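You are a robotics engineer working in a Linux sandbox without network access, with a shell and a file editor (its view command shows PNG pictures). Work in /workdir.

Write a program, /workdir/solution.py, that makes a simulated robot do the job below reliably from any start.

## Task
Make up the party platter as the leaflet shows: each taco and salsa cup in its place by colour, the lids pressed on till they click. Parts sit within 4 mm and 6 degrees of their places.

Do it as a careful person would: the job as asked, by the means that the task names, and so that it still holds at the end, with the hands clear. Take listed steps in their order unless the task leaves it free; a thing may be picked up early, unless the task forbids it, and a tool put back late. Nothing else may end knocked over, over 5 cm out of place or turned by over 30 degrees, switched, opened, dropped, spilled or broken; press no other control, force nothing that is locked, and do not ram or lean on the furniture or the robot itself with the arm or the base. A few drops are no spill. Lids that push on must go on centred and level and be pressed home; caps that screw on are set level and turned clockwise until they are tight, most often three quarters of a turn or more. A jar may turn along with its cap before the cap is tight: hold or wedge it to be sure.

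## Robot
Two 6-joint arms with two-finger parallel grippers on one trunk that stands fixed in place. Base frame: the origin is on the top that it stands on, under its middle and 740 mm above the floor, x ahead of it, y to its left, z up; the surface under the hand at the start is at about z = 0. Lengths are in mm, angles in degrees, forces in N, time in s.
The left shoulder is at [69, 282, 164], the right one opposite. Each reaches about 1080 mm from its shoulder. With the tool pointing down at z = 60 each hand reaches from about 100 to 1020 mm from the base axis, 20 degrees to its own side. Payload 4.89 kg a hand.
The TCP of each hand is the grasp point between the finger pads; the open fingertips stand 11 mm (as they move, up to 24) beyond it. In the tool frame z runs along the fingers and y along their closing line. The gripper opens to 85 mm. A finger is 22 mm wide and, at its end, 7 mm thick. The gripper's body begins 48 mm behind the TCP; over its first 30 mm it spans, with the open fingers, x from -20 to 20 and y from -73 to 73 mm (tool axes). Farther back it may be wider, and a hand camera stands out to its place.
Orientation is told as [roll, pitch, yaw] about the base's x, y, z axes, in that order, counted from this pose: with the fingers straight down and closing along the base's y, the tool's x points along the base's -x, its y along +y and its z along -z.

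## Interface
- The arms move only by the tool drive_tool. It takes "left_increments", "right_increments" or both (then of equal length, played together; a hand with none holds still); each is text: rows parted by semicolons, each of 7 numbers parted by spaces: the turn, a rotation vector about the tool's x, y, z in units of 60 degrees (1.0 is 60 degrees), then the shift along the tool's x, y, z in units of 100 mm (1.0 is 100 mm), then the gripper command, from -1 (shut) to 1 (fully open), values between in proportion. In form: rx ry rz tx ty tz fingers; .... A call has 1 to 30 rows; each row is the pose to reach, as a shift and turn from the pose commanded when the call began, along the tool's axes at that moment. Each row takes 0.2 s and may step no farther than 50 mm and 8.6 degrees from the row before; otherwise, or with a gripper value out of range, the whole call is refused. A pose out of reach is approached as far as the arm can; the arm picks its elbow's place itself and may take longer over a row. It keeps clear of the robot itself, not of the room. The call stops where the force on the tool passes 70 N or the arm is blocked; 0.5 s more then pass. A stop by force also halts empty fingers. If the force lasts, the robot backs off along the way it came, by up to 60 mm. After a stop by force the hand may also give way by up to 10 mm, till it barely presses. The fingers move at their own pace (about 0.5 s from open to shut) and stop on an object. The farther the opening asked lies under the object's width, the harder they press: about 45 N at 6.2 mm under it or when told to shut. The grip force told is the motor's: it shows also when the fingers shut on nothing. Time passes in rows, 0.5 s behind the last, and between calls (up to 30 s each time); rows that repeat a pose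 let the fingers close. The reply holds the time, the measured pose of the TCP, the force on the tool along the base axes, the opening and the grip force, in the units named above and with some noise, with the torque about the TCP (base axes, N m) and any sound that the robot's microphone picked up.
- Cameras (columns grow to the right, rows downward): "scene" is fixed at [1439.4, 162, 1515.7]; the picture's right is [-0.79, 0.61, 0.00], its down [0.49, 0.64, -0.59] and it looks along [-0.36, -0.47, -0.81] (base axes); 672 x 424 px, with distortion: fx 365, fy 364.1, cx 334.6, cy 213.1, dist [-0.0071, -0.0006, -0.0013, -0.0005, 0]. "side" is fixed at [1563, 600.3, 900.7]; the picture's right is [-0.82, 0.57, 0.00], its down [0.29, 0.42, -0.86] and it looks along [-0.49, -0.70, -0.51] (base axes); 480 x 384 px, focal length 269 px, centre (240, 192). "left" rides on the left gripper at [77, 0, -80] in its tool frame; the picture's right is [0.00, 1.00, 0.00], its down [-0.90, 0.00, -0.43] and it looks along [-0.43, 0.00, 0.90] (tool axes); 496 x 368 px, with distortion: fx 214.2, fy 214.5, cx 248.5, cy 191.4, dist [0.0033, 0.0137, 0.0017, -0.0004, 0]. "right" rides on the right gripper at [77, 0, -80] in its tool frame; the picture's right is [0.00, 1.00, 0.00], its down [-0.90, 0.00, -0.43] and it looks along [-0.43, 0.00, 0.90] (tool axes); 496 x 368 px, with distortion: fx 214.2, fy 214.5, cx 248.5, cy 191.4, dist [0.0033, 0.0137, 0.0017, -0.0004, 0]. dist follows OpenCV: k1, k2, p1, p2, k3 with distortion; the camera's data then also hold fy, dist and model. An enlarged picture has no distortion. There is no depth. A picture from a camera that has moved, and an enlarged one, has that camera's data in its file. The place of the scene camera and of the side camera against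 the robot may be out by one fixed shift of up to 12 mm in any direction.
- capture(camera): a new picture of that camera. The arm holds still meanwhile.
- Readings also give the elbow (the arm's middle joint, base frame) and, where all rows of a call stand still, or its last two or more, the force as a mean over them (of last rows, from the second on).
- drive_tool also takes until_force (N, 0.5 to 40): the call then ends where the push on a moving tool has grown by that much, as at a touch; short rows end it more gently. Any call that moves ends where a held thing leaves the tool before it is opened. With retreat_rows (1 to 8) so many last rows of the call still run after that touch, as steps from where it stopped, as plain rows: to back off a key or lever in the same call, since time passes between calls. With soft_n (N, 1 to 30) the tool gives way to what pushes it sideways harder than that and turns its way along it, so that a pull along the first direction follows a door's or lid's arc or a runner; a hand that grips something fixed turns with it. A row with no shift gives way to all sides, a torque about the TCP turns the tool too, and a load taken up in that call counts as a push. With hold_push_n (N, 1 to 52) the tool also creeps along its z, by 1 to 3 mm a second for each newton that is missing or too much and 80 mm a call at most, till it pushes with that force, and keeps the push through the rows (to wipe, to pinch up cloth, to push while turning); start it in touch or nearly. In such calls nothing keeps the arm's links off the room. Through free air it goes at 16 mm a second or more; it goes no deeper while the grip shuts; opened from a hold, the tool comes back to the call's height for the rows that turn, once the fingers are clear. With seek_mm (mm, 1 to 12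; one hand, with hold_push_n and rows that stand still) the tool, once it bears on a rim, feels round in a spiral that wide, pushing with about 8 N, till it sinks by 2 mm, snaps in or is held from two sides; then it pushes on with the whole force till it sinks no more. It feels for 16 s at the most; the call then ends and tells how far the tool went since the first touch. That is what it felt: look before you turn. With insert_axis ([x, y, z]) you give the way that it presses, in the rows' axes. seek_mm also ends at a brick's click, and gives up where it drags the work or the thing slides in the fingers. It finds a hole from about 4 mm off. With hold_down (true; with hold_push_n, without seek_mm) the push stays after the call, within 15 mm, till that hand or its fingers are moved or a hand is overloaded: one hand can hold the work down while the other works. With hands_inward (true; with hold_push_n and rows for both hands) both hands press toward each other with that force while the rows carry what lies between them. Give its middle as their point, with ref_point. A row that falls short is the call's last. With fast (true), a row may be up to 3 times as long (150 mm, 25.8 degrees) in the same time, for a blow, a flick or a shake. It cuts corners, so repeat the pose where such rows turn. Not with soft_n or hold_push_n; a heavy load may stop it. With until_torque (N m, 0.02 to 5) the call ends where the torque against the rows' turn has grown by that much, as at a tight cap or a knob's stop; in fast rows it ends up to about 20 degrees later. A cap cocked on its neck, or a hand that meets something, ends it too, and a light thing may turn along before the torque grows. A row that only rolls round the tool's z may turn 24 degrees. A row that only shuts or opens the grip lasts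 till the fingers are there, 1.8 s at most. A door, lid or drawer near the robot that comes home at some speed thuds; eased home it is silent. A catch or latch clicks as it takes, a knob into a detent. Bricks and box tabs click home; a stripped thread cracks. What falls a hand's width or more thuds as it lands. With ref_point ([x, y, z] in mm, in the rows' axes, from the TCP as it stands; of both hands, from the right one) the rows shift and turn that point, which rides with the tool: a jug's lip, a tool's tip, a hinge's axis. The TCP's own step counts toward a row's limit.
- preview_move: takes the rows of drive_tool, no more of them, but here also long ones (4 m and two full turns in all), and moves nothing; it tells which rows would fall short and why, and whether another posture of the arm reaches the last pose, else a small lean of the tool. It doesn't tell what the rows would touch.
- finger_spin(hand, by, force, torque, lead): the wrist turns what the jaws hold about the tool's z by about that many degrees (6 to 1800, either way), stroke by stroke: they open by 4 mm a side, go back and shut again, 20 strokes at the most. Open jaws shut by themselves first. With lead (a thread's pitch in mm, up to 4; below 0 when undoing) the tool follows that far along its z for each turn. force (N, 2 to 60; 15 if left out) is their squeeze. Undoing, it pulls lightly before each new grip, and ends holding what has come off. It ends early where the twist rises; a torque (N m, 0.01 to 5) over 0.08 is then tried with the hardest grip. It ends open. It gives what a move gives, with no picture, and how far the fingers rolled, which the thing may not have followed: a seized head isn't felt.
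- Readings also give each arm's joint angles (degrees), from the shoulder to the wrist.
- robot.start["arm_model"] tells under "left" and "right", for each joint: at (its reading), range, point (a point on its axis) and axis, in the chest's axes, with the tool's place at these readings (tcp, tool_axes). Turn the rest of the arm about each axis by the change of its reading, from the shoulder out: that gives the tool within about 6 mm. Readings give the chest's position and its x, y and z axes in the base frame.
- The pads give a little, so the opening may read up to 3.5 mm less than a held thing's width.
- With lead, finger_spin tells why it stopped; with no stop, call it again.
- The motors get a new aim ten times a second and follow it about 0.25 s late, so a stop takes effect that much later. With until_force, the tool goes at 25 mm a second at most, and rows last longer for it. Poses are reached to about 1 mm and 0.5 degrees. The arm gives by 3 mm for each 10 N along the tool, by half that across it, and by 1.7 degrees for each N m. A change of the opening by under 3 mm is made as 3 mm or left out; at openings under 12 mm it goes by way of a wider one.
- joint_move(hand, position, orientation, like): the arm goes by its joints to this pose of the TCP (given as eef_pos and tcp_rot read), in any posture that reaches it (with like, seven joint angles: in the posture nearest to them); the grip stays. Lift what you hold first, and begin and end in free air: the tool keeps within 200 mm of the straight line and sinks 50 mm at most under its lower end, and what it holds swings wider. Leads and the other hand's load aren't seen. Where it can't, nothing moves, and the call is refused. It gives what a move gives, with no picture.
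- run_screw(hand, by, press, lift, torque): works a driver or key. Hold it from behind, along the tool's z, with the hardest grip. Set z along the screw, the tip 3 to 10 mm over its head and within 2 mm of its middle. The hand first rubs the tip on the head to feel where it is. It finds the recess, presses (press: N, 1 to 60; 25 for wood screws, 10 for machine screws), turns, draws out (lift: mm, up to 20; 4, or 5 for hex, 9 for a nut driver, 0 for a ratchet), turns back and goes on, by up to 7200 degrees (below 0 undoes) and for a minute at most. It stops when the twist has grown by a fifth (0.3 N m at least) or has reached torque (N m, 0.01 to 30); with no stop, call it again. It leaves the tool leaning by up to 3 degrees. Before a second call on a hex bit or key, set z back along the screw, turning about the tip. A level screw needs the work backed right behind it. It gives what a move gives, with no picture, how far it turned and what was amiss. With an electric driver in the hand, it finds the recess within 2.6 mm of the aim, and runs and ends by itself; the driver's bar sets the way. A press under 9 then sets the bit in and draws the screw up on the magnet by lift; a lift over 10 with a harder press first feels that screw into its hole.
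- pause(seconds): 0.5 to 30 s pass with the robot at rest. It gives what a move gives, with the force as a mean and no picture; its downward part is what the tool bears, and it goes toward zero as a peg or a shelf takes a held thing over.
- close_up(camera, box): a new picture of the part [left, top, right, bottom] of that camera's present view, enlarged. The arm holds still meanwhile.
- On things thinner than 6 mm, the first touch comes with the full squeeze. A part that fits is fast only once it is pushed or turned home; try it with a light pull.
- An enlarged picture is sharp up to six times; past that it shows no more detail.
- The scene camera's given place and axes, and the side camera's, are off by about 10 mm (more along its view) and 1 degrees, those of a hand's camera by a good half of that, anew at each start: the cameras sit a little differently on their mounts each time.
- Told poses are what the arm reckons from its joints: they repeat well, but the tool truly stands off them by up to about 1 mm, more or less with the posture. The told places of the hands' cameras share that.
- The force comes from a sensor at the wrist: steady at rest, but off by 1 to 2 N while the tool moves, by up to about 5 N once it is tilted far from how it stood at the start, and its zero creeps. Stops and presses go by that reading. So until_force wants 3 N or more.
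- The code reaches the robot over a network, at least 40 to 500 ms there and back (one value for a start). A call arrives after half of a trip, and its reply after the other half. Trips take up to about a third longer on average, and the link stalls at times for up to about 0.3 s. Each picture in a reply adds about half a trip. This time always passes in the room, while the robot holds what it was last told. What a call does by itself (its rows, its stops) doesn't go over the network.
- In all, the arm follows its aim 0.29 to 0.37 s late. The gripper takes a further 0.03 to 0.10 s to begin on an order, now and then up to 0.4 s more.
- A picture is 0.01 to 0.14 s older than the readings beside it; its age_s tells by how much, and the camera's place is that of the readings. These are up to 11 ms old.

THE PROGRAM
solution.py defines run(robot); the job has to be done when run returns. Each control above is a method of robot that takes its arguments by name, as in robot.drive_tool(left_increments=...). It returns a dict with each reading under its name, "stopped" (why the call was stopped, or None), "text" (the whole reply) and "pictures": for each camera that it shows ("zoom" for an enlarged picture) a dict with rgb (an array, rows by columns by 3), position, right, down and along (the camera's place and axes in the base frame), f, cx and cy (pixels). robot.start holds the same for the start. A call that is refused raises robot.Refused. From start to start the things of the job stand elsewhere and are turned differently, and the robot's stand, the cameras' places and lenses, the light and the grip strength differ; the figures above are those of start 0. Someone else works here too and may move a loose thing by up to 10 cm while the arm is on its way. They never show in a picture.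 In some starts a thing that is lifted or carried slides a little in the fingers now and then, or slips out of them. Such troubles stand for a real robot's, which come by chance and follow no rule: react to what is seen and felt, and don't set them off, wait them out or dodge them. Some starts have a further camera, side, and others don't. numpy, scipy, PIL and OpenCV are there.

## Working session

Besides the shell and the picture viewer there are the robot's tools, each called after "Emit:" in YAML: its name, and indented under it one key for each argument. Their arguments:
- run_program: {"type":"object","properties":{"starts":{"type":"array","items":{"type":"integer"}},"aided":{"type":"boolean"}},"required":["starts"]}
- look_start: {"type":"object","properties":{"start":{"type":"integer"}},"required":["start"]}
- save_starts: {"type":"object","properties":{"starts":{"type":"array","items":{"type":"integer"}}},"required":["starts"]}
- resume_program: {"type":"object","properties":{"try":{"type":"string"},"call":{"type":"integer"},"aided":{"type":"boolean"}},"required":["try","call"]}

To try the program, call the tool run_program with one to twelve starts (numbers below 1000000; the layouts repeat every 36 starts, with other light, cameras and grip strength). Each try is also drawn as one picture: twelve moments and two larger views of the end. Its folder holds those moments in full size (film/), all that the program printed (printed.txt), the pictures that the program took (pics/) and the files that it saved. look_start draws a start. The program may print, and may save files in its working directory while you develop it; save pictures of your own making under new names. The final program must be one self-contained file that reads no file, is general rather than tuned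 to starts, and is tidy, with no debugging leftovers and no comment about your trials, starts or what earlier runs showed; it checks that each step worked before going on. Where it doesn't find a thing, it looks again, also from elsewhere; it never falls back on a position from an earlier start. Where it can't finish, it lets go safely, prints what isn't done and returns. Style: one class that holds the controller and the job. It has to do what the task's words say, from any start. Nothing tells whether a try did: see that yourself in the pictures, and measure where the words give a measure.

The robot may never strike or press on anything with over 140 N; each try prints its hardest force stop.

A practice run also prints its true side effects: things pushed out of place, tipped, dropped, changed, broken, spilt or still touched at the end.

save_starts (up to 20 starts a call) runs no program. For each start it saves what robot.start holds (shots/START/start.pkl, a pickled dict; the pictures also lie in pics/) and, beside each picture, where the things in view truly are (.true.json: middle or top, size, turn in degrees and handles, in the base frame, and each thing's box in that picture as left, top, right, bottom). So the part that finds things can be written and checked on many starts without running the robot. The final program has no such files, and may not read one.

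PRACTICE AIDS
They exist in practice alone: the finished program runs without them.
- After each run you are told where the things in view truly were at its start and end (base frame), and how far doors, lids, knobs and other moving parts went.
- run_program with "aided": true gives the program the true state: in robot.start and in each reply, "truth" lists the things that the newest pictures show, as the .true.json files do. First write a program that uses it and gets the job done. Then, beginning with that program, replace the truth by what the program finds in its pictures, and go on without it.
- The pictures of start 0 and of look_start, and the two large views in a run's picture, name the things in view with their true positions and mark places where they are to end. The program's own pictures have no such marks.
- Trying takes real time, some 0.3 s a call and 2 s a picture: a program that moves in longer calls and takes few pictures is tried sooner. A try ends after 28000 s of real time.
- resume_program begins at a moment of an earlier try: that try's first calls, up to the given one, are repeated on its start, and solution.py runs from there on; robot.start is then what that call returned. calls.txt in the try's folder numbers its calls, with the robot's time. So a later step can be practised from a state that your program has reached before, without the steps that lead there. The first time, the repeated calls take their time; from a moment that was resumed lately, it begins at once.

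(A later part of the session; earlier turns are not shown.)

```bash
cd /workdir && cat e2.py && cat vlib.py && cat kin.py && cat geo.py
```

```text
def tip(w): return 10.5+np.sqrt(57.15**2-(w/2-5)**2)-43.1
def upper(side,p,R):
    base=np.array([60,420*side,164.]); w=np.array(p)-242*R[:,2]-base
    j1=np.arctan2(w[1],w[0])+side*np.arcsin(133.7/np.hypot(w[0],w[1]))
    f=np.array([np.cos(j1),np.sin(j1),0]); n=np.array([-np.sin(j1),np.cos(j1),0])
    a=np.cross(R[:,2],n); a/=np.linalg.norm(a)
    w1=w-100*a; r,h=w1@f,w1[2]; d=np.hypot(r,h)
    el=np.arctan2(h,r)+np.arccos(np.clip((425**2+d*d-392**2)/(2*425*d),-1,1))
    return base-side*138*n,f*np.cos(el)+np.array([0,0,np.sin(el)]),np.degrees(j1),d
def run(robot):
    x=X(robot)
    try: job(x)
    finally: x.save()
def job(x):
    x.shot('scene','scene')
    pl=x.find('party platter')[0]; P=np.array(pl['centre']); P[2]=0; A=pl['yaw']-90
    Rz=Rot.from_euler('z',A,degrees=True).as_matrix(); W=lambda *d:P+Rz@np.array(d,float)
    Z=lambda z:np.array([0,0,z])
    def clear(p):
        sh,u,j1,d=upper(-1,p,rpy()); E=np.array([W(-283.5,y,277) for y in range(-210,211,10)])-sh
        return np.linalg.norm(E-np.outer(E@u,u),axis=1).min() if d<800 else 0
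    known={}
    def shot(h,tag):
        x.shot(h,tag)
        for t in x.truth:
            if not any(k in t['name'] for k in('taco','cup','party')) or 'rail' in t['name']: continue
            L=known.setdefault(t['name'],[]); n={'cup lid':3}.get(t['name'],2 if 'taco' in t['name'] else 1)
            d=[np.linalg.norm(np.subtract(o['centre'],t['centre'])) for o in L]
            if d and min(d)<4: L[int(np.argmin(d))].update(t)
            elif len(L)<n: L.append(dict(t))
            else:
                seen=[q['centre'] for q in x.truth if q['name']==t['name']]
                c=[(dd,i) for i,dd in enumerate(d) if not any(np.linalg.norm(np.subtract(L[i]['centre'],q))<4 for q in seen)]
                if held and held[0]['name']==t['name']: held[0].update(t)
                elif c: i=min(c)[1]; print('MOVED',x.last['t'],tag,t['name'],L[i]['centre'],t['centre'],t['yaw'],t.get('tilt')); L[i].update(t)
    held=[]
    def travel(h,p,R,w=None,z=160):
        q=x.cmd[h][0]; z=max(z,p[2]); x.go(h,[(np.r_[q[:2],max(q[2],z)],None,w),(np.r_[p[:2],z],R),(p,None,None,25)])
    x.go('left',[(np.r_[x.cmd['left'][0][:2],300],None),([560,480,260],rpy())])
    h='right'
    for d,R in [([0,0,210],rpy(0,0,A)),([60,-60,150],rpy(0,0,-90)),([60,0,170],rpy(0,25,0)),([60,40,150],rpy(0,0,90)),([40,0,170],rpy(0,0,170))]:
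        x.go(h,[(W(*d),R)]); shot(h,'cal')
    for d,R in [([20,-150,240],rpy(0,0,90)),([-60,-320,240],rpy()),([120,-260,240],rpy(0,15,0)),([90,40,240],rpy(0,10,0)),([0,250,240],rpy())]:
        x.go(h,[(W(*d),R)]); shot(h,'survey')
    park=lambda: travel('right',W(40,-200,220),rpy())
    park(); h='left'
    for p,R in [([600,130,170],rpy(0,0,-90)),([600,110,200],rpy(0,10,0)),([620,130,170],rpy(0,0,-150))]:
        x.go(h,[(p,R)]); shot(h,'cal')
    for p,R in [([620,250,240],rpy(0,10,0)),([560,420,240],rpy(0,10,0))]:
        x.go(h,[(p,R)]); shot(h,'survey')
    x.go(h,[([560,480,260],rpy())])
    def carry(h,t,D,dyaw):
        kind='taco' if 'taco' in t['name'] else 'lid' if 'lid' in t['name'] else 'cup'
        op,sq,wid,up={'taco':(52,35,40,44),'cup':(66,47,52,22),'lid':(70,54,58,1.5)}[kind]; half={'taco':28.5,'cup':16.5,'lid':6}[kind]
        for k in range(3):
            S=np.array(t['centre'],float); yaw=0
            if kind=='taco':
                yaw=(t['yaw']-90+180)%360-180
                if yaw<-140: yaw+=360
                if yaw>140: yaw-=180; dyaw=0
            if kind=='lid' and t.get('tilt',0)>5: yaw=A-90
            tz=S[2]-half+up
            if kind=='taco': tz=max(tz,57) if S[2]>39 else tz
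            if kind=='lid' and t.get('tilt',0)>5: tz=13.2
            z=tz+tip(wid); G=np.r_[S[:2],z]
            travel(h,G+Z(85),rpy(0,0,yaw),op); shot(h,'hover_'+kind)
            if np.linalg.norm(np.subtract(t['centre'],S))>2: continue
            if kind!='taco' or t.get('tilt',0)>3:
                x.go(h,[(G+Z(85),rpy(0,15,yaw+(40 if yaw<60 else -40)))]); shot(h,'hover2_'+kind); x.go(h,[(G+Z(85),rpy(0,0,yaw))])
            x.go(h,[(G+Z(30),None,None,25)]); x.go(h,[(G,None,None,5),(None,None)],until_force=4)
            if x.last['stopped']: x.say(h,'blocked '+t['name'])
            shot(h,'pre_'+kind)
            if np.linalg.norm(np.subtract(t['centre'],S))>2: continue
            break
        x.go(h,[(None,None,sq),(None,None),(None,None)]); w0=x.last[h+'_grip_width']; f0=x.last[h+'_gripper_force']
        held.append(t); off=z-(S[2]-half)
        top=(80 if kind=='taco' else 62)+off
        def gone(tag):
            if x.last['stopped'] and 'left the tool' in x.last['stopped'] or x.last[h+'_gripper_force']<1.5:
                x.say(h,'LOST '+tag); x.go(h,[(x.cmd[h][0]+Z(40),None,op)]); shot(h,'lost'); print('   lost',t); held.clear(); return True
        x.go(h,[(np.r_[G[:2],top+8],None,None,20)])
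        if gone('lift'): return False
        x.go(h,[(np.r_[D[:2],top+8],rpy(0,0,dyaw))])
        if gone('carry'): return False
        x.go(h,[(np.r_[D[:2],top if kind=='taco' else D[2]+off+(20 if kind=='cup' else 16)],None,None,15)]); shot(h,'held_'+kind)
        if gone('low'): return False
        rel=np.array(t['centre'])-x.pose(h)[0]+Z(off-half)
        if np.linalg.norm(rel)>2.2 or t.get('tilt',0)>3: print('SLID',x.last['t'],t['name'],np.round(rel,1),t.get('tilt'),'w',w0,x.last[h+'_grip_width'],'f',f0,x.last[h+'_gripper_force'])
        T=D+Z(off)-rel
        x.go(h,[(T+Z(14),None,None,15)]); x.go(h,[(T-Z(3),None,None,2.5)],until_force=3)
        e=x.pose(h)[0][2]-T[2]
        x.go(h,[(None,None,op-2),(None,None),(x.cmd[h][0]+Z(75),None,None,20)]); shot(h,'after_'+kind); held.clear()
        print('placed',x.last['t'],t['name'],np.round(np.array(t['centre'])-D-Z(half),1),t['yaw'],t.get('tilt'),'dz %.1f'%e,'w',w0,'f',f0)
        return True
    def bring(t,D,spot):
        if t.get('tilt',0)>40: print('FALLEN',t); return False
        if clear(np.array(t['centre'])+Z(15))<62 and t['centre'][1]>0:
            park(); ok=carry('left',t,spot(),A if 'lid' in t['name'] else A-90); travel('left',np.array([560,480,260]),rpy())
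            if not ok: return False
        return carry('right',t,D,A)
    def spot():
        O=[o['centre'][:2] for L in known.values() for o in L]
        return max((W(176,y,12) for y in range(40,240,10) if clear(W(176,y,33))>66 and W(176,y,0)[1]>10),key=lambda p:min(100,min(np.linalg.norm(p[:2]-o) for o in O)))
    done=[]
    for i,c in enumerate(['yellow','purple','red']*2):
        t=[o for o in known[c+' taco'] if not any(o is d for d in done)][0]; done.append(t)
        bring(t,W(-43,(i-2.5)*60,20.5),lambda:W(35,305,14)) or bring(t,W(-43,(i-2.5)*60,20.5),lambda:W(35,305,14))
    okc=[]
    for i,c in enumerate(['red','green','white']):
        t=known[c+' salsa cup'][0]; okc.append(bring(t,W(64,(i-1)*100,19),spot) or bring(t,W(64,(i-1)*100,19),spot))
        if t.get('tilt',0)>40:
            for yaw in (0,-70,70): travel('right',np.array(t['centre'])*[1,1,0]+[-30,0,150],rpy(0,0,yaw),85); shot('right','fallen')
    h='right'
    for i,t in enumerate(sorted(known['cup lid'],key=lambda t:t['centre'][1])):
        if not okc[i]: continue
        D=W(64,(i-1)*100,48)
        if not(bring(t,D,spot) or bring(t,D,spot)): continue
        x.go(h,[(None,None,20),(None,None),(None,None),(D+Z(18+tip(20)),None,None,20)])
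        x.go(h,[(x.cmd[h][0]-Z(15),None,None,1.5)],until_force=4); z0=x.pose(h)[0][2]
        for k in range(7):
            x.go(h,[(x.cmd[h][0]-Z(3),None,None,1.5),(None,None),(None,None)],until_force=40)
            if x.last.get('heard') or x.last[h+'_ft_force'][2]>48: break
        print('press',x.last.get('heard'),x.last[h+'_ft_force'],z0,x.pose(h)[0][2])
        x.go(h,[(D+Z(110),None,None,20),(None,None,70)]); shot(h,'pressed')
    for d,R in [([20,-90,160],rpy(0,10,A)),([20,90,160],rpy(0,10,A)),([-20,0,200],rpy(0,10,A))]:
        x.go(h,[(W(*d),R,85)]); shot(h,'final')
import numpy as np,cv2,pickle
from scipy.spatial.transform import Rotation as Rot
def camof(pic,m=np.zeros(6)):
    R=np.stack([pic['right'],pic['down'],pic['along']],1); U,_,V=np.linalg.svd(R); R=U@V
    return np.array(pic['position'])+R@m[:3], R@Rot.from_rotvec(m[3:],degrees=True).as_matrix()
def proj(pic,P,m=np.zeros(6)):
    c,R=camof(pic,m); q=(np.asarray(P,float)-c)@R; z=np.maximum(q[...,2],1e-3); x=q[...,0]/z; y=q[...,1]/z
    if 'dist' in pic:
        k1,k2,p1,p2,k3=pic['dist']; r2=np.minimum(x*x+y*y,4); g=1+k1*r2+k2*r2*r2+k3*r2**3
        x,y=x*g+2*p1*x*y+p2*(r2+2*x*x),y*g+p1*(r2+2*y*y)+2*p2*x*y
    return np.stack([pic['cx']+pic['f']*x,pic['cy']+pic.get('fy',pic['f'])*y],-1)
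def rays(pic,uv,m=np.zeros(6)):
    uv=np.asarray(uv,float).reshape(-1,1,2)
    K=np.array([[pic['f'],0,pic['cx']],[0,pic.get('fy',pic['f']),pic['cy']],[0,0,1]])
    n=cv2.undistortPoints(uv,K,np.array(pic.get('dist',np.zeros(5)),float)).reshape(-1,2)
    c,R=camof(pic,m); d=np.c_[n,np.ones(len(n))]@R.T
    return c,d/np.linalg.norm(d,axis=1,keepdims=True)
def ortho(pic,x0,x1,y0,y1,z,res,m=np.zeros(6),off=0):
    X,Y=np.meshgrid(np.arange(x0,x1,res),np.arange(y0,y1,res),indexing='ij')
    uv=(proj(pic,np.stack([X,Y,np.full_like(X,z,dtype=float)],-1),m)+off).astype(np.float32)
    return cv2.remap(pic['rgb'],uv[...,0],uv[...,1],cv2.INTER_CUBIC)
import numpy as np
from scipy.spatial.transform import Rotation as Rot
R0=np.diag([-1.,1.,-1.])
def rpy(r=0,p=0,y=0): return Rot.from_euler('xyz',[r,p,y],degrees=True).as_matrix()@R0
def upper(side,p,R):
    """side=-1 right, +1 left"""
    base=np.array([60,420*side,164.]); w=np.array(p)-242*R[:,2]-base
    j1=np.arctan2(w[1],w[0])+side*np.arcsin(133.7/np.hypot(w[0],w[1]))
    f=np.array([np.cos(j1),np.sin(j1),0]); n=np.array([-np.sin(j1),np.cos(j1),0])
    a=np.cross(R[:,2],n); a/=np.linalg.norm(a)
    w1=w-100*a; r,h=w1@f,w1[2]; d=np.hypot(r,h)
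    el=np.arctan2(h,r)+np.arccos(np.clip((425**2+d*d-392**2)/(2*425*d),-1,1))
    sh=base-side*138*n
    return sh,f*np.cos(el)+np.array([0,0,np.sin(el)]),np.degrees(j1),90-np.degrees(el),d
def clear(side,p,R,P=(500,-70),yaw=0,xt=-323.5):
    sh,u,j1,tilt,d=upper(side,p,R); a=np.radians(yaw)
    y=np.linspace(-210,210,85); E=np.stack([P[0]+xt*np.cos(a)-y*np.sin(a),P[1]+xt*np.sin(a)+y*np.cos(a),277+0*y],1)-sh
    return np.linalg.norm(E-np.outer(E@u,u),axis=1).min(),j1,tilt
if __name__=='__main__':
    print(upper(-1,[542.5,-143.4,319.6],rpy())[2:],upper(1,[597,321.4,303.7],rpy())[2:])
    P=np.array([500,-70,0])
    for d,R in [([200,-305,150],rpy(0,-20,140)),([160,-305,100],rpy(0,-40,140)),([35,-405,110],rpy(0,-30,90)),([35,-305,130],rpy(0,25,0)),([130,88,70],rpy(0,-25,0)),([207,88,90],rpy(0,15,0)),([130,0,90],rpy(0,-35,140))]:
        print(d,np.round(clear(-1,P+d,R),1))
    print()
    for p in [(709,-400,45),(706,-191,45),(700,-300,45),(660,-300,45),(600,-400,45),(566,-170,45),(566,30,45),(535,-375,70),(744,-323,30)]:
        print(p,np.round(clear(-1,p,rpy()),1),[round(clear(-1,p,rpy(0,-t,0))[0]) for t in (10,20,30)])
    for p in [(668,-327,45),(635,-407,45),(596,-517,45),(690,-400,45),(500,-460,70)]:
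        print(18,p,np.round(clear(-1,p,rpy(),(485,-152),-4),1),[round(clear(-1,p,rpy(0,-t,0),(485,-152),-4)[0]) for t in (10,20,30)])
    for p in [(566,-170,60),(560,-255,60),(707,0,30),(700,280,30),(640,400,30),(455,-100,70)]:
        print('L',p,np.round(clear(1,p,rpy()),1))
from vlib import *
from scipy.optimize import least_squares
from scipy.ndimage import map_coordinates, gaussian_filter
S=[s for s in pickle.load(open('runs/006_start25/shots.pkl','rb')) if s['tag']=='p'][:13]
m0=np.load('m25.npy')
g0=dict(px=500,py=-70,yaw=0,lz=16.5,tx=20.5,tw=26,th=9,tp=60,cx=101.5,cw=25,ch=6.5,cp=100,rx=66,rp=100,rz=30,ro=28,ri=24,ox=115,oy=190,oz=22,h0=-95,h1=5,hz=18,az=62,sy=13,sz=54)
free=[k for k in g0 if k not in('px','py','yaw')]
def model(g):
    Q=[];N=[];T=[];lab=[]
    def add(p,t,n,l): Q.append(p);T.append(t);N.append(n);lab.append(l)
    def rect(x,y,a,b,z,l):
        for s in (-1,1):
            for f in np.linspace(-.8,.8,7): add([x+s*a,y+f*b,z],[0,1,0],[s,0,0],l)
            for f in (-.5,0,.5): add([x+f*a,y+s*b,z],[1,0,0],[0,s,0],l)
    for i in range(6): rect(g['tx'],(i-2.5)*g['tp'],g['th'],g['tw'],g['lz'],'t')
    for i in (-1,0,1):
        rect(g['cx'],i*g['cp'],g['ch'],g['cw'],g['lz'],'c')
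        for a in np.linspace(0,2*np.pi,24,endpoint=False):
            c,s=np.cos(a),np.sin(a)
            add([g['rx']+g['ro']*c,i*g['rp']+g['ro']*s,g['rz']],[-s,c,0],[c,s,0],'ro')
            add([g['rx']+g['ri']*c,i*g['rp']+g['ri']*s,g['rz']],[-s,c,0],[-c,-s,0],'ri')
    for s in (-1,1):
        for f in np.linspace(-.95,.95,20): add([s*g['ox'],f*g['oy'],g['oz']],[0,1,0],[-s,0,0],'o')
        for f in np.linspace(.2,.95,8): add([f*g['ox'],s*g['oy'],g['oz']],[1,0,0],[0,-s,0],'o')
    for i in range(6):
        for f in (-5,0,5):
            add([g['h0'],(i-2.5)*60+f,g['hz']],[0,1,0],[-1,0,0],'h'); add([g['h1'],(i-2.5)*60+f,g['hz']],[0,1,0],[1,0,0],'h')
    for i in range(1,6):
        for f in (-80,-60,-40,-20):
            add([f,(i-3)*60,g['az']],[1,0,0],[0,1,0],'a')
            for s in (-1,1): add([f,(i-3)*60+s*g['sy'],g['sz']],[1,0,0],[0,1,0],'a')
    a=np.radians(g['yaw']); R=Rot.from_rotvec([0,0,a]).as_matrix()
    return np.array(Q)@R.T+[g['px'],g['py'],0],np.array(T)@R.T,np.array(N)@R.T,np.array(lab)
free=list(g0); free.remove('tp')
x=np.r_[m0,[g0[k] for k in free]]
def G(x): g=dict(g0); g.update(zip(free,x[6:])); return g
for rng in (4,3,2,1.5,1.5):
    obs=[]; Q,T,N,lab=model(G(x))
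    for s in S:
        pic=s['pic']; V=gaussian_filter(np.sqrt(pic['rgb'].max(2).astype(float))*0+pic['rgb'].max(2).astype(float),0.6)
        uv=proj(pic,Q,x[:6]); t=proj(pic,Q+T*.1,x[:6])-uv; n=np.c_[t[:,1],-t[:,0]]; n/=np.linalg.norm(n,axis=1,keepdims=True)+1e-12
        n*=np.sign(((proj(pic,Q+N*.1,x[:6])-uv)*n).sum(1))[:,None]
        ts=np.arange(-rng,rng+.01,.125); p=uv[:,None]+ts[None,:,None]*n[:,None]
        f=lambda p:map_coordinates(V,[p[...,1],p[...,0]],order=3,mode='nearest')
        d=f(p-.5*n[:,None])-f(p+.5*n[:,None]); d[lab=='a']=abs(d[lab=='a'])
        k=d.argmax(1); ok=(k>0)&(k<len(ts)-1)&(d.max(1)>6)&(uv[:,0]>5)&(uv[:,0]<490)&(uv[:,1]>5)&(uv[:,1]<235)
        c=camof(pic,x[:6])[0]; ok&=(lab!='o')|(((c-Q)*N).sum(1)>0)
        obs.append((np.where(ok)[0],(uv+ts[k][:,None]*n)[ok],n[ok]))
    def res(x):
        Q=model(G(x))[0]
        return np.concatenate([((proj(s['pic'],Q[i],x[:6])-p)*n).sum(1) for s,(i,p,n) in zip(S,obs)])
    r=least_squares(lambda x:np.r_[res(x),(x[6]-500)*0.01],x,loss='cauchy',f_scale=.4,max_nfev=15); x=r.x
    print(len(r.fun),np.median(abs(r.fun)))
print(np.round(x[:6],2),{k:round(float(v),2) for k,v in G(x).items()})
np.save('m25b.npy',x[:6])
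```

Emit:
run_program:
  starts: [0,4,10,18,12,17]
  aided: true

```text
start 0: the program ran to its end; ended at 449 s after 293 calls; force stops 0; side effects: none; picture: runs/013_start0/film.png
truly, at the start (base frame, mm): party platter middle [501.0, -56.0, 37.0], turned 89.0 degrees; yellow taco middle [337.0, -359.0, 41.0], turned 176.0 degrees; purple taco middle [542.0, 248.0, 43.0], turned 179.0 degrees; red taco middle [422.0, 251.0, 43.0], turned 179.0 degrees; yellow taco middle [530.0, -362.0, 43.0], turned 179.0 degrees; purple taco middle [470.0, -360.0, 43.0], turned 179.0 degrees; red taco middle [482.0, 249.0, 43.0], turned 179.0 degrees; red salsa cup middle [682.0, -428.0, 29.0], turned 86.0 degrees; green salsa cup middle [658.0, -219.0, 29.0], turned 89.0 degrees; white salsa cup middle [700.0, -296.0, 29.0], turned 38.0 degrees; cup lid middle [670.0, -11.0, 18.0], turned -107.0 degrees; cup lid middle [675.0, 161.0, 18.0], turned 34.0 degrees; cup lid middle [629.0, 273.0, 18.0], turned -75.0 degrees; taco rail middle [482.0, 249.0, 34.0], turned 179.0 degrees; green prep board middle [441.0, -55.0, 6.0], turned 89.0 degrees; platter leaflet middle [275.0, -52.0, 145.0], turned 89.0 degrees
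truly, at the end (base frame, mm): party platter middle [501.0, -56.0, 37.0], turned 89.0 degrees; yellow taco middle [456.0, -205.0, 50.0], turned 89.0 degrees; purple taco middle [457.0, -145.0, 50.0], turned 88.0 degrees; red taco middle [458.0, -86.0, 50.0], turned 89.0 degrees; yellow taco middle [458.0, -25.0, 50.0], turned 89.0 degrees; purple taco middle [459.0, 35.0, 50.0], turned 89.0 degrees; red taco middle [461.0, 95.0, 50.0], turned 89.0 degrees; red salsa cup middle [562.0, -158.0, 36.0], turned 84.0 degrees; green salsa cup middle [566.0, -57.0, 36.0], turned 88.0 degrees; white salsa cup middle [566.0, 44.0, 36.0], turned 37.0 degrees; cup lid middle [562.0, -158.0, 53.0], turned -107.0 degrees; cup lid middle [566.0, -57.0, 53.0], turned 33.0 degrees; cup lid middle [630.0, 18.0, 27.0], turned -75.0 degrees; green prep board middle [441.0, -55.0, 6.0], turned 89.0 degrees; platter leaflet middle [275.0, -51.0, 145.0], turned 89.0 degrees; loose red shirt middle [378.0, 497.0, 44.0], its own corners (two of the hem, then the upper outer ends) [[473.0, 507.0, 5.0], [368.0, 478.0, 2.0], [458.0, 627.0, 12.0], [448.0, 438.0, 1.0]], the middle of its top edge [267.0, 530.0, 5.0], 12% lying open
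placed 76.8 yellow taco [0.6 0.2 1. ] 89.0 0 dz 1.1 w 38.1 f 15.1
placed 100.0 purple taco [0.6 0.2 1. ] 88.0 0 dz 0.8 w 38.1 f 12.3
placed 121.8 red taco [ 0.5 -0.8  1. ] 89.0 0 dz 0.4 w 38.1 f 14.0
placed 144.7 yellow taco [-0.5  0.3  1. ] 89.0 0 dz 0.5 w 38.1 f 15.7
placed 167.3 purple taco [-0.6  0.3  1. ] 89.0 0 dz 0.6 w 38.1 f 12.7
placed 190.0 red taco [0.4 0.3 1. ] 89.0 0 dz 1.0 w 38.1 f 14.3
placed 216.0 red salsa cup [-0.2  0.1  0.5] 84.0 0 dz 0.2 w 51.2 f 17.4
placed 238.9 green salsa cup [0.  1.1 0.5] 88.0 0 dz 0.0 w 51.2 f 17.0
placed 263.4 white salsa cup [-0.7  0.1  0.5] 36.0 0 dz 0.3 w 50.8 f 16.9
blocked cup lid t 274.0 p [670.2, -11.3, 39.9] err [0. 0. 0.] F [0.0, -0.4, 1.1] w 70.4 gf 0.2 STOP 7 (right hand): the force on the tool changed by as muc 
MOVED 274.0 pre_lid cup lid [670.0, -11.0, 18.0] [659.0, 37.0, 18.0] -107.0 0
placed 297.7 cup lid [-1.2  0.1  0. ] -107.0 0 dz -0.4 w 57.6 f 17.7
press snap [-2.4, -0.2, 12.8] 84.2 82.8
placed 334.8 cup lid [-0.2  0.1  0. ] 33.0 0 dz 0.3 w 57.6 f 21.0
placed 362.9 cup lid [1.  0.1 0. ] 33.0 0 dz 0.0 w 58.0 f 17.7
press snap [-4.9, -2.2, 18.7] 84.2 82.8
placed 401.9 cup lid [-0.2  0.1  0. ] -76.0 0 dz 0.4 w 57.1 f 16.6
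!!! STOP 422.7 stopped in row 3 (right hand): the held thing left the tool; the commanded pose is now the [567.8, 42.4, 91.0]
LOST carry t 422.7 p [567.8, 42.4, 91.0] err [0. 0. 0.] F [-0.1, -0.2, -0.2] w 54.4 gf 0.1 STOP 3 (right hand): the held thing left the tool; the comma 
   lost {'name': 'cup lid', 'centre': [630.0, 18.0, 27.0], 'size': [58.0, 58.0, 12.0], 'yaw': -75.0, 'tilt': 19, 'foot_top_z': [9.0, 45.0]}
blocked cup lid t 436.1 p [630.7, 17.8, 56.4] err [0. 0. 0.] F [1.1, -0.9, 0.4] w 70.4 gf 0.0 STOP 4 (right hand): the force on the tool changed by as muc 
LOST lift t 439.4 p [630.2, 17.8, 81.8] err [ 0.2 -0.2  0.3] F [0.1, -0.1, 0.0] w 54.4 gf 0.0  
   lost {'name': 'cup lid', 'centre': [630.0, 18.0, 27.0], 'size': [58.0, 58.0, 12.0], 'yaw': -75.0, 'tilt': 19, 'foot_top_z': [9.0, 45.0]}

start 4: the program ran to its end; ended at 440 s after 301 calls; force stops 0; side effects: none; picture: runs/013_start4/film.png
truly, at the start (base frame, mm): party platter middle [492.0, -43.0, 37.0], turned 88.0 degrees; yellow taco middle [357.0, -412.0, 41.0], turned 92.0 degrees; purple taco middle [537.0, 261.0, 43.0], turned 178.0 degrees; red taco middle [417.0, 265.0, 43.0], turned 178.0 degrees; yellow taco middle [518.0, -348.0, 43.0], turned 178.0 degrees; purple taco middle [458.0, -347.0, 43.0], turned 178.0 degrees; red taco middle [477.0, 263.0, 43.0], turned 178.0 degrees; red salsa cup middle [595.0, -405.0, 29.0], turned -154.0 degrees; green salsa cup middle [657.0, -143.0, 29.0], turned 15.0 degrees; white salsa cup middle [680.0, -298.0, 29.0], turned 163.0 degrees; cup lid middle [671.0, 43.0, 18.0], turned 42.0 degrees; cup lid middle [660.0, 197.0, 18.0], turned 88.0 degrees; cup lid middle [642.0, 283.0, 18.0], turned 60.0 degrees;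 taco rail middle [477.0, 263.0, 34.0], turned 178.0 degrees; green prep board middle [433.0, -41.0, 6.0], turned 88.0 degrees; platter leaflet middle [266.0, -35.0, 145.0], turned 88.0 degrees
truly, at the end (base frame, mm): party platter middle [493.0, -42.0, 37.0], turned 88.0 degrees; yellow taco middle [444.0, -191.0, 50.0], turned 88.0 degrees; purple taco middle [447.0, -131.0, 50.0], turned 88.0 degrees; red taco middle [448.0, -70.0, 50.0], turned 88.0 degrees; yellow taco middle [451.0, -10.0, 50.0], turned 88.0 degrees; purple taco middle [453.0, 49.0, 50.0], turned 88.0 degrees; red taco middle [454.0, 109.0, 50.0], turned 89.0 degrees; red salsa cup middle [553.0, -145.0, 36.0], turned -156.0 degrees; green salsa cup middle [556.0, -45.0, 36.0], turned 12.0 degrees; white salsa cup middle [560.0, 55.0, 36.0], turned 162.0 degrees; cup lid middle [553.0, -145.0, 53.0], turned 40.0 degrees; cup lid middle [671.0, 6.0, 18.0], turned 76.0 degrees; cup lid middle [560.0, 55.0, 53.0], turned 47.0 degrees; green prep board middle [433.0, -41.0, 6.0], turned 88.0 degrees; platter leaflet middle [266.0, -36.0, 145.0], turned 89.0 degrees; loose red shirt middle [378.0, 497.0, 44.0], its own corners (two of the hem, then the upper outer ends) [[473.0, 507.0, 5.0], [368.0, 478.0, 2.0], [458.0, 627.0, 12.0], [448.0, 438.0, 1.0]], the middle of its top edge [267.0, 530.0, 5.0], 12% lying open
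placed 72.8 yellow taco [0.2 0.4 1. ] 88.0 0 dz 1.1 w 37.6 f 15.0
placed 94.5 purple taco [1.1 0.4 1. ] 88.0 0 dz 1.2 w 38.0 f 12.7
placed 116.3 red taco [0.  1.5 1. ] 88.0 0 dz 0.8 w 38.0 f 12.7
placed 137.9 yellow taco [-0.1  1.5  1. ] 88.0 0 dz 1.2 w 37.6 f 11.5
SLID 153.6 purple taco [ 1.9  1.2 -0.7] 2 w 38.0 38.0 f 12.3 12.3
placed 159.8 purple taco [0.8 0.6 1. ] 88.0 0 dz 0.4 w 38.0 f 12.3
SLID 174.6 red taco [ 1.5  0.2 -1.7] 0 w 38.0 38.0 f 14.5 13.9
placed 180.6 red taco [-0.3  0.6  1. ] 89.0 0 dz 0.3 w 38.0 f 14.5
placed 205.0 red salsa cup [0.5 0.2 0.5] -156.0 0 dz 0.1 w 51.1 f 20.8
placed 226.4 green salsa cup [0.  0.2 0.5] 12.0 0 dz 0.4 w 50.8 f 17.0
placed 250.2 white salsa cup [0.5 0.3 0.5] 162.0 0 dz 0.3 w 51.1 f 19.7
placed 272.2 cup lid [-0.5  0.2  0. ] 40.0 0 dz 0.5 w 58.0 f 19.7
press snap [-5.1, -0.5, 19.3] 83.9 82.3
LOST lift t 300.1 p [659.6, 197.0, 90.9] err [-0.4  0.   0.1] F [-0.3, -0.1, -0.7] w 58.0 gf 0.0  
   lost {'name': 'cup lid', 'centre': [660.0, 197.0, 18.0], 'size': [58.0, 58.0, 12.0], 'yaw': 88.0, 'tilt': 0, 'foot_top_z': [12.0, 24.0]}
placed 329.2 cup lid [1.  0.2 0. ] 85.0 0 dz -0.6 w 58.0 f 20.8
SHORT [560. 480. 260.] [561.7 481.7 257.2]
!!! STOP 348.1 stopped in row 3 (right hand): the held thing left the tool; the commanded pose is now the [671.1, 10.0, 90.5]
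LOST lift t 348.1 p [671.1, 10.0, 90.5] err [0. 0. 0.] F [-0.7, 0.7, -0.5] w 54.0 gf 0.0 STOP 3 (right hand): the held thing left the tool; the comma 
   lost {'name': 'cup lid', 'centre': [670.0, 10.0, 18.0], 'size': [58.0, 58.0, 12.0], 'yaw': 75.0, 'tilt': 0, 'foot_top_z': [12.0, 24.0]}
!!! STOP 366.4 stopped in row 3 (left hand): the held thing left the tool; the commanded pose is now the  [642.3, 283.1, 90.7]
LOST lift t 366.4 p [642.3, 283.1, 90.7] err [0. 0. 0.] F [0.2, -0.4, -1.0] w 54.5 gf 0.0 STOP 3 (left hand): the held thing left the tool; the comman 
   lost {'name': 'cup lid', 'centre': [640.0, 283.0, 18.0], 'size': [58.0, 58.0, 12.0], 'yaw': 50.0, 'tilt': 0, 'foot_top_z': [12.0, 24.0]}
placed 395.4 cup lid [-0.4  0.2  0. ] 48.0 0 dz 0.4 w 57.6 f 16.7
MOVED 403.2 hover_lid cup lid [670.0, 10.0, 18.0] [671.0, 6.0, 18.0] 76.0 0
!!! {'the right upper arm leant on something, up to 33 N': ''} [671.9, 79.4, 119.5] [-0.2, 14.8, 39.6]
!!! {'the right upper arm leant on something, up to 42 N': ''} [671.5, 81.8, 115.4] [-0.1, 0.2, 0.2]
placed 422.2 cup lid [ 0.5 -0.7  0. ] 47.0 0 dz -0.1 w 57.6 f 17.7
press snap [-4.5, -2.5, 16.2] 84.0 82.2

start 10: the program ran to its end; ended at 392 s after 231 calls; force stops 0; side effects: none; picture: runs/013_start10/film.png
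truly, at the start (base frame, mm): party platter middle [494.0, -69.0, 37.0], turned 88.0 degrees; yellow taco middle [399.0, -371.0, 43.0], turned 178.0 degrees; purple taco middle [539.0, 235.0, 43.0], turned 178.0 degrees; red taco middle [420.0, 239.0, 43.0], turned 178.0 degrees; yellow taco middle [519.0, -375.0, 43.0], turned 178.0 degrees; purple taco middle [459.0, -373.0, 43.0], turned 178.0 degrees; red taco middle [479.0, 237.0, 43.0], turned 178.0 degrees; red salsa cup middle [643.0, -429.0, 29.0], turned -128.0 degrees; green salsa cup middle [659.0, -146.0, 29.0], turned 33.0 degrees; white salsa cup middle [729.0, -330.0, 22.0], turned 37.0 degrees; cup lid middle [702.0, 82.0, 18.0], turned -141.0 degrees; cup lid middle [616.0, 162.0, 18.0], turned -9.0 degrees; cup lid middle [634.0, 337.0, 13.0], turned -108.0 degrees; taco rail middle [479.0, 237.0, 34.0], turned 178.0 degrees; taco rail middle [459.0, -373.0, 34.0], turned 178.0 degrees; green prep board middle [434.0, -67.0, 6.0], turned 88.0 degrees
truly, at the end (base frame, mm): party platter middle [494.0, -69.0, 37.0], turned 88.0 degrees; yellow taco middle [446.0, -218.0, 50.0], turned 88.0 degrees; purple taco middle [448.0, -159.0, 50.0], turned 88.0 degrees; red taco middle [450.0, -97.0, 50.0], turned 88.0 degrees; yellow taco middle [452.0, -38.0, 50.0], turned 89.0 degrees; purple taco middle [454.0, 23.0, 50.0], turned 88.0 degrees; red taco middle [457.0, 82.0, 50.0], turned 88.0 degrees; red salsa cup middle [555.0, -170.0, 36.0], turned -130.0 degrees; green salsa cup middle [558.0, -71.0, 36.0], turned 31.0 degrees; white salsa cup middle [729.0, -330.0, 22.0], turned 37.0 degrees; cup lid middle [555.0, -170.0, 53.0], turned -145.0 degrees; cup lid middle [558.0, -71.0, 53.0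], turned -11.0 degrees; cup lid middle [634.0, 338.0, 13.0], turned -108.0 degrees; green prep board middle [434.0, -67.0, 6.0], turned 88.0 degrees; platter leaflet middle [268.0, -61.0, 145.0], turned 88.0 degrees; loose red shirt middle [378.0, 497.0, 44.0], its own corners (two of the hem, then the upper outer ends) [[473.0, 506.0, 5.0], [368.0, 478.0, 2.0], [459.0, 626.0, 12.0], [448.0, 437.0, 1.0]], the middle of its top edge [267.0, 530.0, 5.0], 12% lying open
placed 85.6 yellow taco [ 0.2 -0.6  1. ] 88.0 0 dz 0.5 w 38.0 f 12.2
placed 109.5 purple taco [ 0.1 -1.6  1. ] 88.0 0 dz 1.4 w 38.0 f 10.1
placed 134.2 red taco [0.  0.5 1. ] 88.0 0 dz 1.3 w 38.0 f 12.8
placed 158.4 yellow taco [-0.1 -0.5  1. ] 89.0 0 dz 1.0 w 38.0 f 10.5
placed 182.4 purple taco [-0.2  0.6  1. ] 88.0 0 dz 0.5 w 38.0 f 10.7
placed 206.9 red taco [-0.3 -0.4  1. ] 88.0 0 dz 0.7 w 38.0 f 10.0
placed 234.9 red salsa cup [0.5 0.2 0.5] -130.0 0 dz 0.2 w 50.7 f 17.3
placed 259.8 green salsa cup [0.  0.2 0.5] 31.0 0 dz 0.2 w 50.4 f 16.9
FALLEN {'name': 'white salsa cup', 'centre': [729.0, -330.0, 22.0], 'size': [52.0, 52.0, 33.0], 'yaw': 37.0, 'tilt': 78, 'foot_top_z': [-11.0, 55.0]}
FALLEN {'name': 'white salsa cup', 'centre': [729.0, -330.0, 22.0], 'size': [52.0, 52.0, 33.0], 'yaw': 37.0, 'tilt': 78, 'foot_top_z': [-11.0, 55.0]}
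placed 302.5 cup lid [-0.   0.2  0. ] -143.0 0 dz 0.4 w 57.7 f 17.5
placed 333.3 cup lid [-0.5  1.2  0. ] -145.0 0 dz 0.0 w 57.7 f 17.7
press snap [-4.3, 1.3, 18.6] 84.9 83.6
!!! {'the right upper arm leant on something, up to 19 N': ''} [615.4, 161.7, 119.5] [0.4, 14.7, 40.2]
!!! {'the right upper arm leant on something, up to 20 N': ''} [616.4, 161.8, 116.6] [-0.3, -0.2, -0.3]
blocked cup lid t 359.1 p [616.5, 162.2, 35.8] err [0. 0. 0.] F [-0.3, -0.6, 1.7] w 69.9 gf 0.1 STOP 7 (right hand): the force on the tool changed by as muc 
SLID 366.1 cup lid [-0.7  0.2 -5.4] 0 w 57.2 57.2 f 17.0 16.8
placed 372.5 cup lid [0.  0.2 0. ] -11.0 0 dz -0.6 w 57.2 f 17.0
press snap [-3.6, -1.5, 18.5] 84.9 83.1

start 18: the program ran to its end; ended at 420 s after 273 calls; force stops 0; side effects: none; picture: runs/013_start18/film.png
truly, at the start (base frame, mm): party platter middle [485.0, -152.0, 37.0], turned 86.0 degrees; yellow taco middle [286.0, -448.0, 41.0], turned 166.0 degrees; purple taco middle [539.0, 150.0, 43.0], turned 176.0 degrees; red taco middle [419.0, 158.0, 43.0], turned 176.0 degrees; yellow taco middle [500.0, -459.0, 43.0], turned 176.0 degrees; purple taco middle [440.0, -455.0, 43.0], turned 176.0 degrees; red taco middle [479.0, 154.0, 43.0], turned 176.0 degrees; red salsa cup middle [596.0, -517.0, 29.0], turned -109.0 degrees; green salsa cup middle [668.0, -327.0, 29.0], turned 54.0 degrees; white salsa cup middle [629.0, -407.0, 29.0], turned 86.0 degrees; cup lid middle [655.0, -3.0, 18.0], turned 86.0 degrees; cup lid middle [660.0, 82.0, 18.0], turned 86.0 degrees; cup lid middle [636.0, 207.0, 18.0], turned 164.0 degrees; taco rail middle [440.0, -455.0, 34.0], turned 176.0 degrees; taco rail middle [479.0, 154.0, 34.0],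 turned 176.0 degrees; green prep board middle [425.0, -148.0, 6.0], turned 86.0 degrees
truly, at the end (base frame, mm): party platter middle [485.0, -152.0, 37.0], turned 86.0 degrees; yellow taco middle [432.0, -299.0, 50.0], turned 86.0 degrees; purple taco middle [436.0, -239.0, 50.0], turned 86.0 degrees; red taco middle [441.0, -179.0, 50.0], turned 86.0 degrees; yellow taco middle [445.0, -119.0, 50.0], turned 86.0 degrees; purple taco middle [448.0, -59.0, 50.0], turned 86.0 degrees; red taco middle [452.0, 1.0, 50.0], turned 87.0 degrees; red salsa cup middle [542.0, -256.0, 36.0], turned -113.0 degrees; green salsa cup middle [549.0, -156.0, 36.0], turned 50.0 degrees; white salsa cup middle [557.0, -56.0, 36.0], turned 88.0 degrees; cup lid middle [542.0, -256.0, 53.0], turned 82.0 degrees; cup lid middle [549.0, -156.0, 53.0], turned 82.0 degrees; cup lid middle [557.0, -56.0, 53.0], turned 157.0 degrees; green prep board middle [425.0, -148.0, 6.0], turned 86.0 degrees; platter leaflet middle [262.0, -139.0, 145.0], turned 87.0 degrees; loose red shirt middle [378.0, 397.0, 44.0], its own corners (two of the hem, then the upper outer ends) [[473.0, 406.0, 5.0], [368.0, 378.0, 2.0], [459.0, 526.0, 12.0], [448.0, 337.0, 1.0]], the middle of its top edge [267.0, 430.0, 5.0], 12% lying open
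placed 78.7 yellow taco [ 0.4 -0.4  1. ] 86.0 0 dz 0.6 w 38.4 f 10.5
placed 100.9 purple taco [ 0.2 -0.2  1. ] 86.0 0 dz 0.6 w 38.4 f 12.2
placed 123.3 red taco [ 1.  -0.1  1. ] 86.0 0 dz 1.0 w 38.4 f 10.2
placed 145.3 yellow taco [0.8 0.1 1. ] 86.0 0 dz 0.9 w 38.0 f 12.1
placed 167.5 purple taco [-0.4  0.2  1. ] 86.0 0 dz 1.1 w 38.4 f 10.5
placed 189.4 red taco [-0.6  0.4  1. ] 87.0 0 dz 1.0 w 38.4 f 12.0
!!! {'the right upper arm leant on something, up to 6 N': ''} [595.4, -516.4, 54.9] [0.0, -0.2, 0.1]
!!! {'the right upper arm leant on something, up to 6 N': ''} [596.0, -516.9, 55.6] [0.0, 0.2, 0.1]
placed 215.2 red salsa cup [ 0.1 -0.8  0.5] -113.0 0 dz 0.5 w 51.2 f 17.2
placed 238.6 green salsa cup [ 0.2 -0.5  0.5] 50.0 0 dz 0.0 w 50.8 f 18.6
MOVED 250.2 pre_cup white salsa cup [629.0, -407.0, 29.0] [590.0, -481.0, 29.0] 91.0 0
placed 274.9 white salsa cup [ 0.2 -0.3  0.5] 87.0 0 dz 0.2 w 51.2 f 17.2
placed 298.1 cup lid [0.1 0.2 0. ] 82.0 0 dz 0.6 w 58.0 f 17.9
press snap [-5.0, -1.4, 25.5] 84.3 82.6
placed 336.9 cup lid [0.2 0.5 0. ] 82.0 0 dz 0.6 w 58.0 f 17.2
press snap [-3.8, -0.8, 12.6] 84.2 82.8
placed 374.1 cup lid [-0.1 -0.3  0. ] 161.0 0 dz 0.1 w 57.6 f 18.2
placed 403.1 cup lid [ 1.2 -0.3  0. ] 157.0 0 dz 0.4 w 57.6 f 17.3
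press snap [-4.0, -1.8, 12.8] 84.1 82.8

start 12: the program ran to its end; ended at 418 s after 293 calls; force stops 0; side effects: none; picture: runs/013_start12/film.png
truly, at the start (base frame, mm): party platter middle [485.0, -60.0, 37.0], turned 88.0 degrees; yellow taco middle [388.0, -362.0, 43.0], turned 178.0 degrees; purple taco middle [532.0, 243.0, 43.0], turned 178.0 degrees; red taco middle [412.0, 248.0, 43.0], turned 178.0 degrees; yellow taco middle [508.0, -366.0, 43.0], turned 178.0 degrees; purple taco middle [448.0, -364.0, 43.0], turned 178.0 degrees; red taco middle [472.0, 246.0, 43.0], turned 178.0 degrees; red salsa cup middle [614.0, -442.0, 29.0], turned -58.0 degrees; green salsa cup middle [649.0, -213.0, 29.0], turned 118.0 degrees; white salsa cup middle [636.0, -311.0, 29.0], turned 88.0 degrees; cup lid middle [697.0, 70.0, 18.0], turned -86.0 degrees; cup lid middle [610.0, 181.0, 18.0], turned 169.0 degrees; cup lid middle [641.0, 347.0, 13.0], turned -70.0 degrees; green prep board middle [425.0, -58.0, 6.0], turned 88.0 degrees; platter leaflet middle [259.0, -52.0, 145.0], turned 88.0 degrees; taco rail middle [448.0, -364.0, 34.0], turned 178.0 degrees
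truly, at the end (base frame, mm): party platter middle [485.0, -60.0, 37.0], turned 88.0 degrees; yellow taco middle [436.0, -209.0, 50.0], turned 88.0 degrees; purple taco middle [439.0, -148.0, 50.0], turned 88.0 degrees; red taco middle [441.0, -89.0, 50.0], turned 88.0 degrees; yellow taco middle [444.0, -28.0, 50.0], turned 88.0 degrees; purple taco middle [445.0, 32.0, 50.0], turned 88.0 degrees; red taco middle [447.0, 92.0, 50.0], turned 88.0 degrees; red salsa cup middle [546.0, -162.0, 36.0], turned -60.0 degrees; green salsa cup middle [548.0, -62.0, 36.0], turned 117.0 degrees; white salsa cup middle [553.0, 38.0, 36.0], turned 89.0 degrees; cup lid middle [546.0, -162.0, 53.0], turned -90.0 degrees; cup lid middle [548.0, -62.0, 53.0], turned 167.0 degrees; cup lid middle [553.0, 38.0, 53.0], turned 18.0 degrees; green prep board middle [425.0, -58.0, 6.0], turned 88.0 degrees; platter leaflet middle [259.0, -52.0, 145.0], turned 88.0 degrees; loose red shirt middle [378.0, 497.0, 44.0], its own corners (two of the hem, then the upper outer ends) [[473.0, 506.0, 5.0], [368.0, 478.0, 2.0], [459.0, 626.0, 12.0], [448.0, 437.0, 1.0]], the middle of its top edge [267.0, 530.0, 5.0], 12% lying open
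placed 71.4 yellow taco [-0.8 -0.6  1. ] 88.0 0 dz 1.1 w 38.3 f 11.3
placed 92.1 purple taco [0.1 0.4 1. ] 88.0 0 dz 0.5 w 38.3 f 10.2
placed 112.9 red taco [ 0.  -0.5  1. ] 88.0 0 dz 0.6 w 38.3 f 9.3
placed 133.6 yellow taco [-0.1  0.5  1. ] 88.0 0 dz 0.6 w 38.0 f 12.3
placed 154.0 purple taco [-0.2  0.6  1. ] 88.0 0 dz 0.6 w 38.3 f 10.8
placed 174.6 red taco [-0.3  0.6  1. ] 88.0 0 dz 1.1 w 38.3 f 10.0
placed 198.3 red salsa cup [-0.5 -0.8  0.5] -60.0 0 dz 0.0 w 50.8 f 18.1
placed 219.6 green salsa cup [0.  0.2 0.5] 116.0 0 dz 0.1 w 51.2 f 17.7
MOVED 230.1 pre_cup white salsa cup [636.0, -311.0, 29.0] [580.0, -351.0, 29.0] 91.0 0
placed 252.3 white salsa cup [-0.5  0.3  0.5] 89.0 0 dz -0.6 w 51.2 f 17.1
placed 277.7 cup lid [0.3 1.2 0. ] -88.0 0 dz -0.1 w 57.8 f 18.2
placed 303.9 cup lid [0.5 0.2 0. ] -90.0 0 dz -0.3 w 58.1 f 17.9
press snap [-2.9, 0.9, 16.8] 84.3 82.7
!!! {'the right upper arm leant on something, up to 65 N': ''} [603.6, 182.1, 135.5] [-0.7, 12.5, 34.9]
!!! STOP 321.2 stopped in row 6 (right hand): the arm was blocked (upper arm on something outside); the c [603.6, 182.1, 135.5]
placed 338.2 cup lid [0.  0.2 0. ] 167.0 0 dz 0.3 w 56.8 f 18.0
press snap [-2.0, -0.7, 17.5] 84.4 82.7
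SLID 371.2 cup lid [-0.3 -0.1 -0.8] 14 w 58.1 58.1 f 17.7 17.9
placed 376.2 cup lid [0.3 0.2 0. ] 20.0 0 dz 5.9 w 58.1 f 17.7
placed 401.6 cup lid [0.5 0.3 0. ] 18.0 0 dz 0.7 w 57.8 f 17.8
press snap [-3.6, -3.9, 18.1] 84.4 82.5

start 17: the program ran to its end; ended at 424 s after 296 calls; force stops 0; side effects: none; picture: runs/013_start17/film.png
truly, at the start (base frame, mm): party platter middle [500.0, -70.0, 37.0], turned 90.0 degrees; yellow taco middle [415.0, -375.0, 43.0], turned 180.0 degrees; purple taco middle [535.0, 235.0, 43.0], turned 180.0 degrees; red taco middle [415.0, 235.0, 43.0], turned 180.0 degrees; yellow taco middle [535.0, -375.0, 43.0], turned 180.0 degrees; purple taco middle [475.0, -375.0, 43.0], turned 180.0 degrees; red taco middle [475.0, 235.0, 43.0], turned 180.0 degrees; red salsa cup middle [686.0, -422.0, 29.0], turned 29.0 degrees; green salsa cup middle [698.0, -185.0, 29.0], turned 179.0 degrees; white salsa cup middle [656.0, -328.0, 29.0], turned 147.0 degrees; cup lid middle [709.0, 78.0, 18.0], turned -13.0 degrees; cup lid middle [617.0, 173.0, 18.0], turned -85.0 degrees; cup lid middle [638.0, 389.0, 6.0], turned 26.0 degrees; taco rail middle [475.0, 235.0, 34.0], turned 180.0 degrees; loose red shirt middle [378.0, 497.0, 44.0], its own corners (two of the hem, then the upper outer ends) [[473.0, 507.0, 5.0], [368.0, 478.0, 2.0], [458.0, 627.0, 12.0], [448.0, 438.0, 1.0]], the middle of its top edge [267.0, 530.0, 5.0], 12% lying open; green prep board middle [440.0, -70.0, 6.0], turned 90.0 degrees
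truly, at the end (base frame, mm): party platter middle [500.0, -70.0, 37.0], turned 90.0 degrees; yellow taco middle [457.0, -221.0, 50.0], turned 90.0 degrees; purple taco middle [458.0, -159.0, 50.0], turned 90.0 degrees; red taco middle [456.0, -101.0, 50.0], turned 90.0 degrees; yellow taco middle [457.0, -41.0, 50.0], turned 90.0 degrees; purple taco middle [457.0, 19.0, 50.0], turned 91.0 degrees; red taco middle [457.0, 80.0, 50.0], turned 90.0 degrees; red salsa cup middle [564.0, -170.0, 36.0], turned 32.0 degrees; green salsa cup middle [564.0, -69.0, 36.0], turned 178.0 degrees; white salsa cup middle [564.0, 29.0, 36.0], turned 146.0 degrees; cup lid middle [564.0, -170.0, 53.0], turned -12.0 degrees; cup lid middle [564.0, -69.0, 53.0], turned -85.0 degrees; cup lid middle [564.0, 29.0, 53.0], turned 25.0 degrees; green prep board middle [440.0, -70.0, 6.0], turned 90.0 degrees; platter leaflet middle [274.0, -70.0, 145.0], turned 90.0 degrees; loose red shirt middle [378.0, 497.0, 44.0], its own corners (two of the hem, then the upper outer ends) [[473.0, 507.0, 5.0], [368.0, 478.0, 2.0], [458.0, 627.0, 12.0], [448.0, 438.0, 1.0]], the middle of its top edge [267.0, 530.0, 5.0], 12% lying open
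 [0. 0. 0.] -12.0 0 dz -0.1 w 56.8 f 17.9
press snap [-4.0, -1.0, 19.9] 84.4 82.6
!!! {'the right upper arm leant on something, up to 62 N': ''} [616.7, 173.1, 124.3] [-0.2, 14.3, 40.4]
SHORT [617.         173.         117.76639085] [616.7 173.1 124.3]
!!! {'the right upper arm leant on something, up to 71 N': ''} [616.7, 173.9, 128.3] [0.0, 14.2, 40.5]
!!! STOP 317.2 stopped in row 1 (right hand): the arm was blocked (upper arm on something outside); the c [616.7, 173.9, 128.3]
!!! {'the right upper arm leant on something, up to 63 N': ''} [617.1, 174.0, 67.9] [-0.1, 13.9, 40.5]
SHORT [617.         173.          62.76639085] [617.1 174.   67.9]
!!! {'the right upper arm leant on something, up to 73 N': ''} [615.5, 174.0, 71.7] [-0.2, 13.3, 40.5]
!!! STOP 320.9 stopped in row 5 (right hand): the arm was blocked (upper arm on something outside); the c [615.5, 174.0, 71.7]
blocked cup lid t 320.9 p [615.5, 174.0, 71.7] err [0. 0. 0.] F [0.4, 0.2, -0.2] w 70.0 gf 0.0 STOP 5 (right hand): the arm was blocked (upper arm on somet {'the right upper arm leant on something, up to 73 N': '', 'hardest press of base, trunk or arm so far': '73 N', 'stops so far': 2}
!!! {'the right upper arm leant on something, up to 21 N': ''} [615.8, 174.4, 72.2] [-0.2, 13.3, 40.6]
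!!! {'the right upper arm leant on something, up to 20 N': ''} [616.6, 172.3, 90.0] [-0.2, 13.3, 40.6]
LOST lift t 323.5 p [616.6, 172.3, 90.0] err [-0.4 -0.7 -0.8] F [0.0, 0.2, 0.0] w 54.1 gf 0.1  {'the right upper arm leant on something, up to 20 N': '', 'hardest press of base, trunk or arm so far': '73 N', 'stops so far': 2}
   lost {'name': 'cup lid', 'centre': [617.0, 173.0, 18.0], 'size': [58.0, 58.0, 12.0], 'yaw': -85.0, 'tilt': 0, 'foot_top_z': [12.0, 24.0]}
!!! {'the right upper arm leant on something, up to 11 N': ''} [617.4, 172.6, 117.4] [-0.2, 0.1, -0.3]
!!! {'the right upper arm leant on something, up to 67 N': ''} [616.9, 173.3, 124.4] [0.3, 14.4, 40.3]
SHORT [617.         173.         117.76639085] [616.9 173.3 124.4]
!!! {'the right upper arm leant on something, up to 66 N': ''} [616.6, 172.5, 111.5] [-0.4, 0.3, -0.3]
SHORT [617.         173.         117.76639085] [616.6 172.5 111.5]
placed 346.6 cup lid [0. 1. 0.] -85.0 0 dz 0.4 w 57.5 f 17.7
press snap [-5.4, -2.4, 19.0] 84.3 83.0
placed 382.9 cup lid [ 0. -1.  0.] 25.0 0 dz 0.6 w 58.1 f 17.8
SHORT [560. 480. 260.] [558.4 481.  257.4]
placed 408.9 cup lid [ 0. -1.  0.] 25.0 0 dz -0.4 w 58.1 f 17.9
press snap [-3.1, -1.7, 12.5] 84.2 83.0
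```

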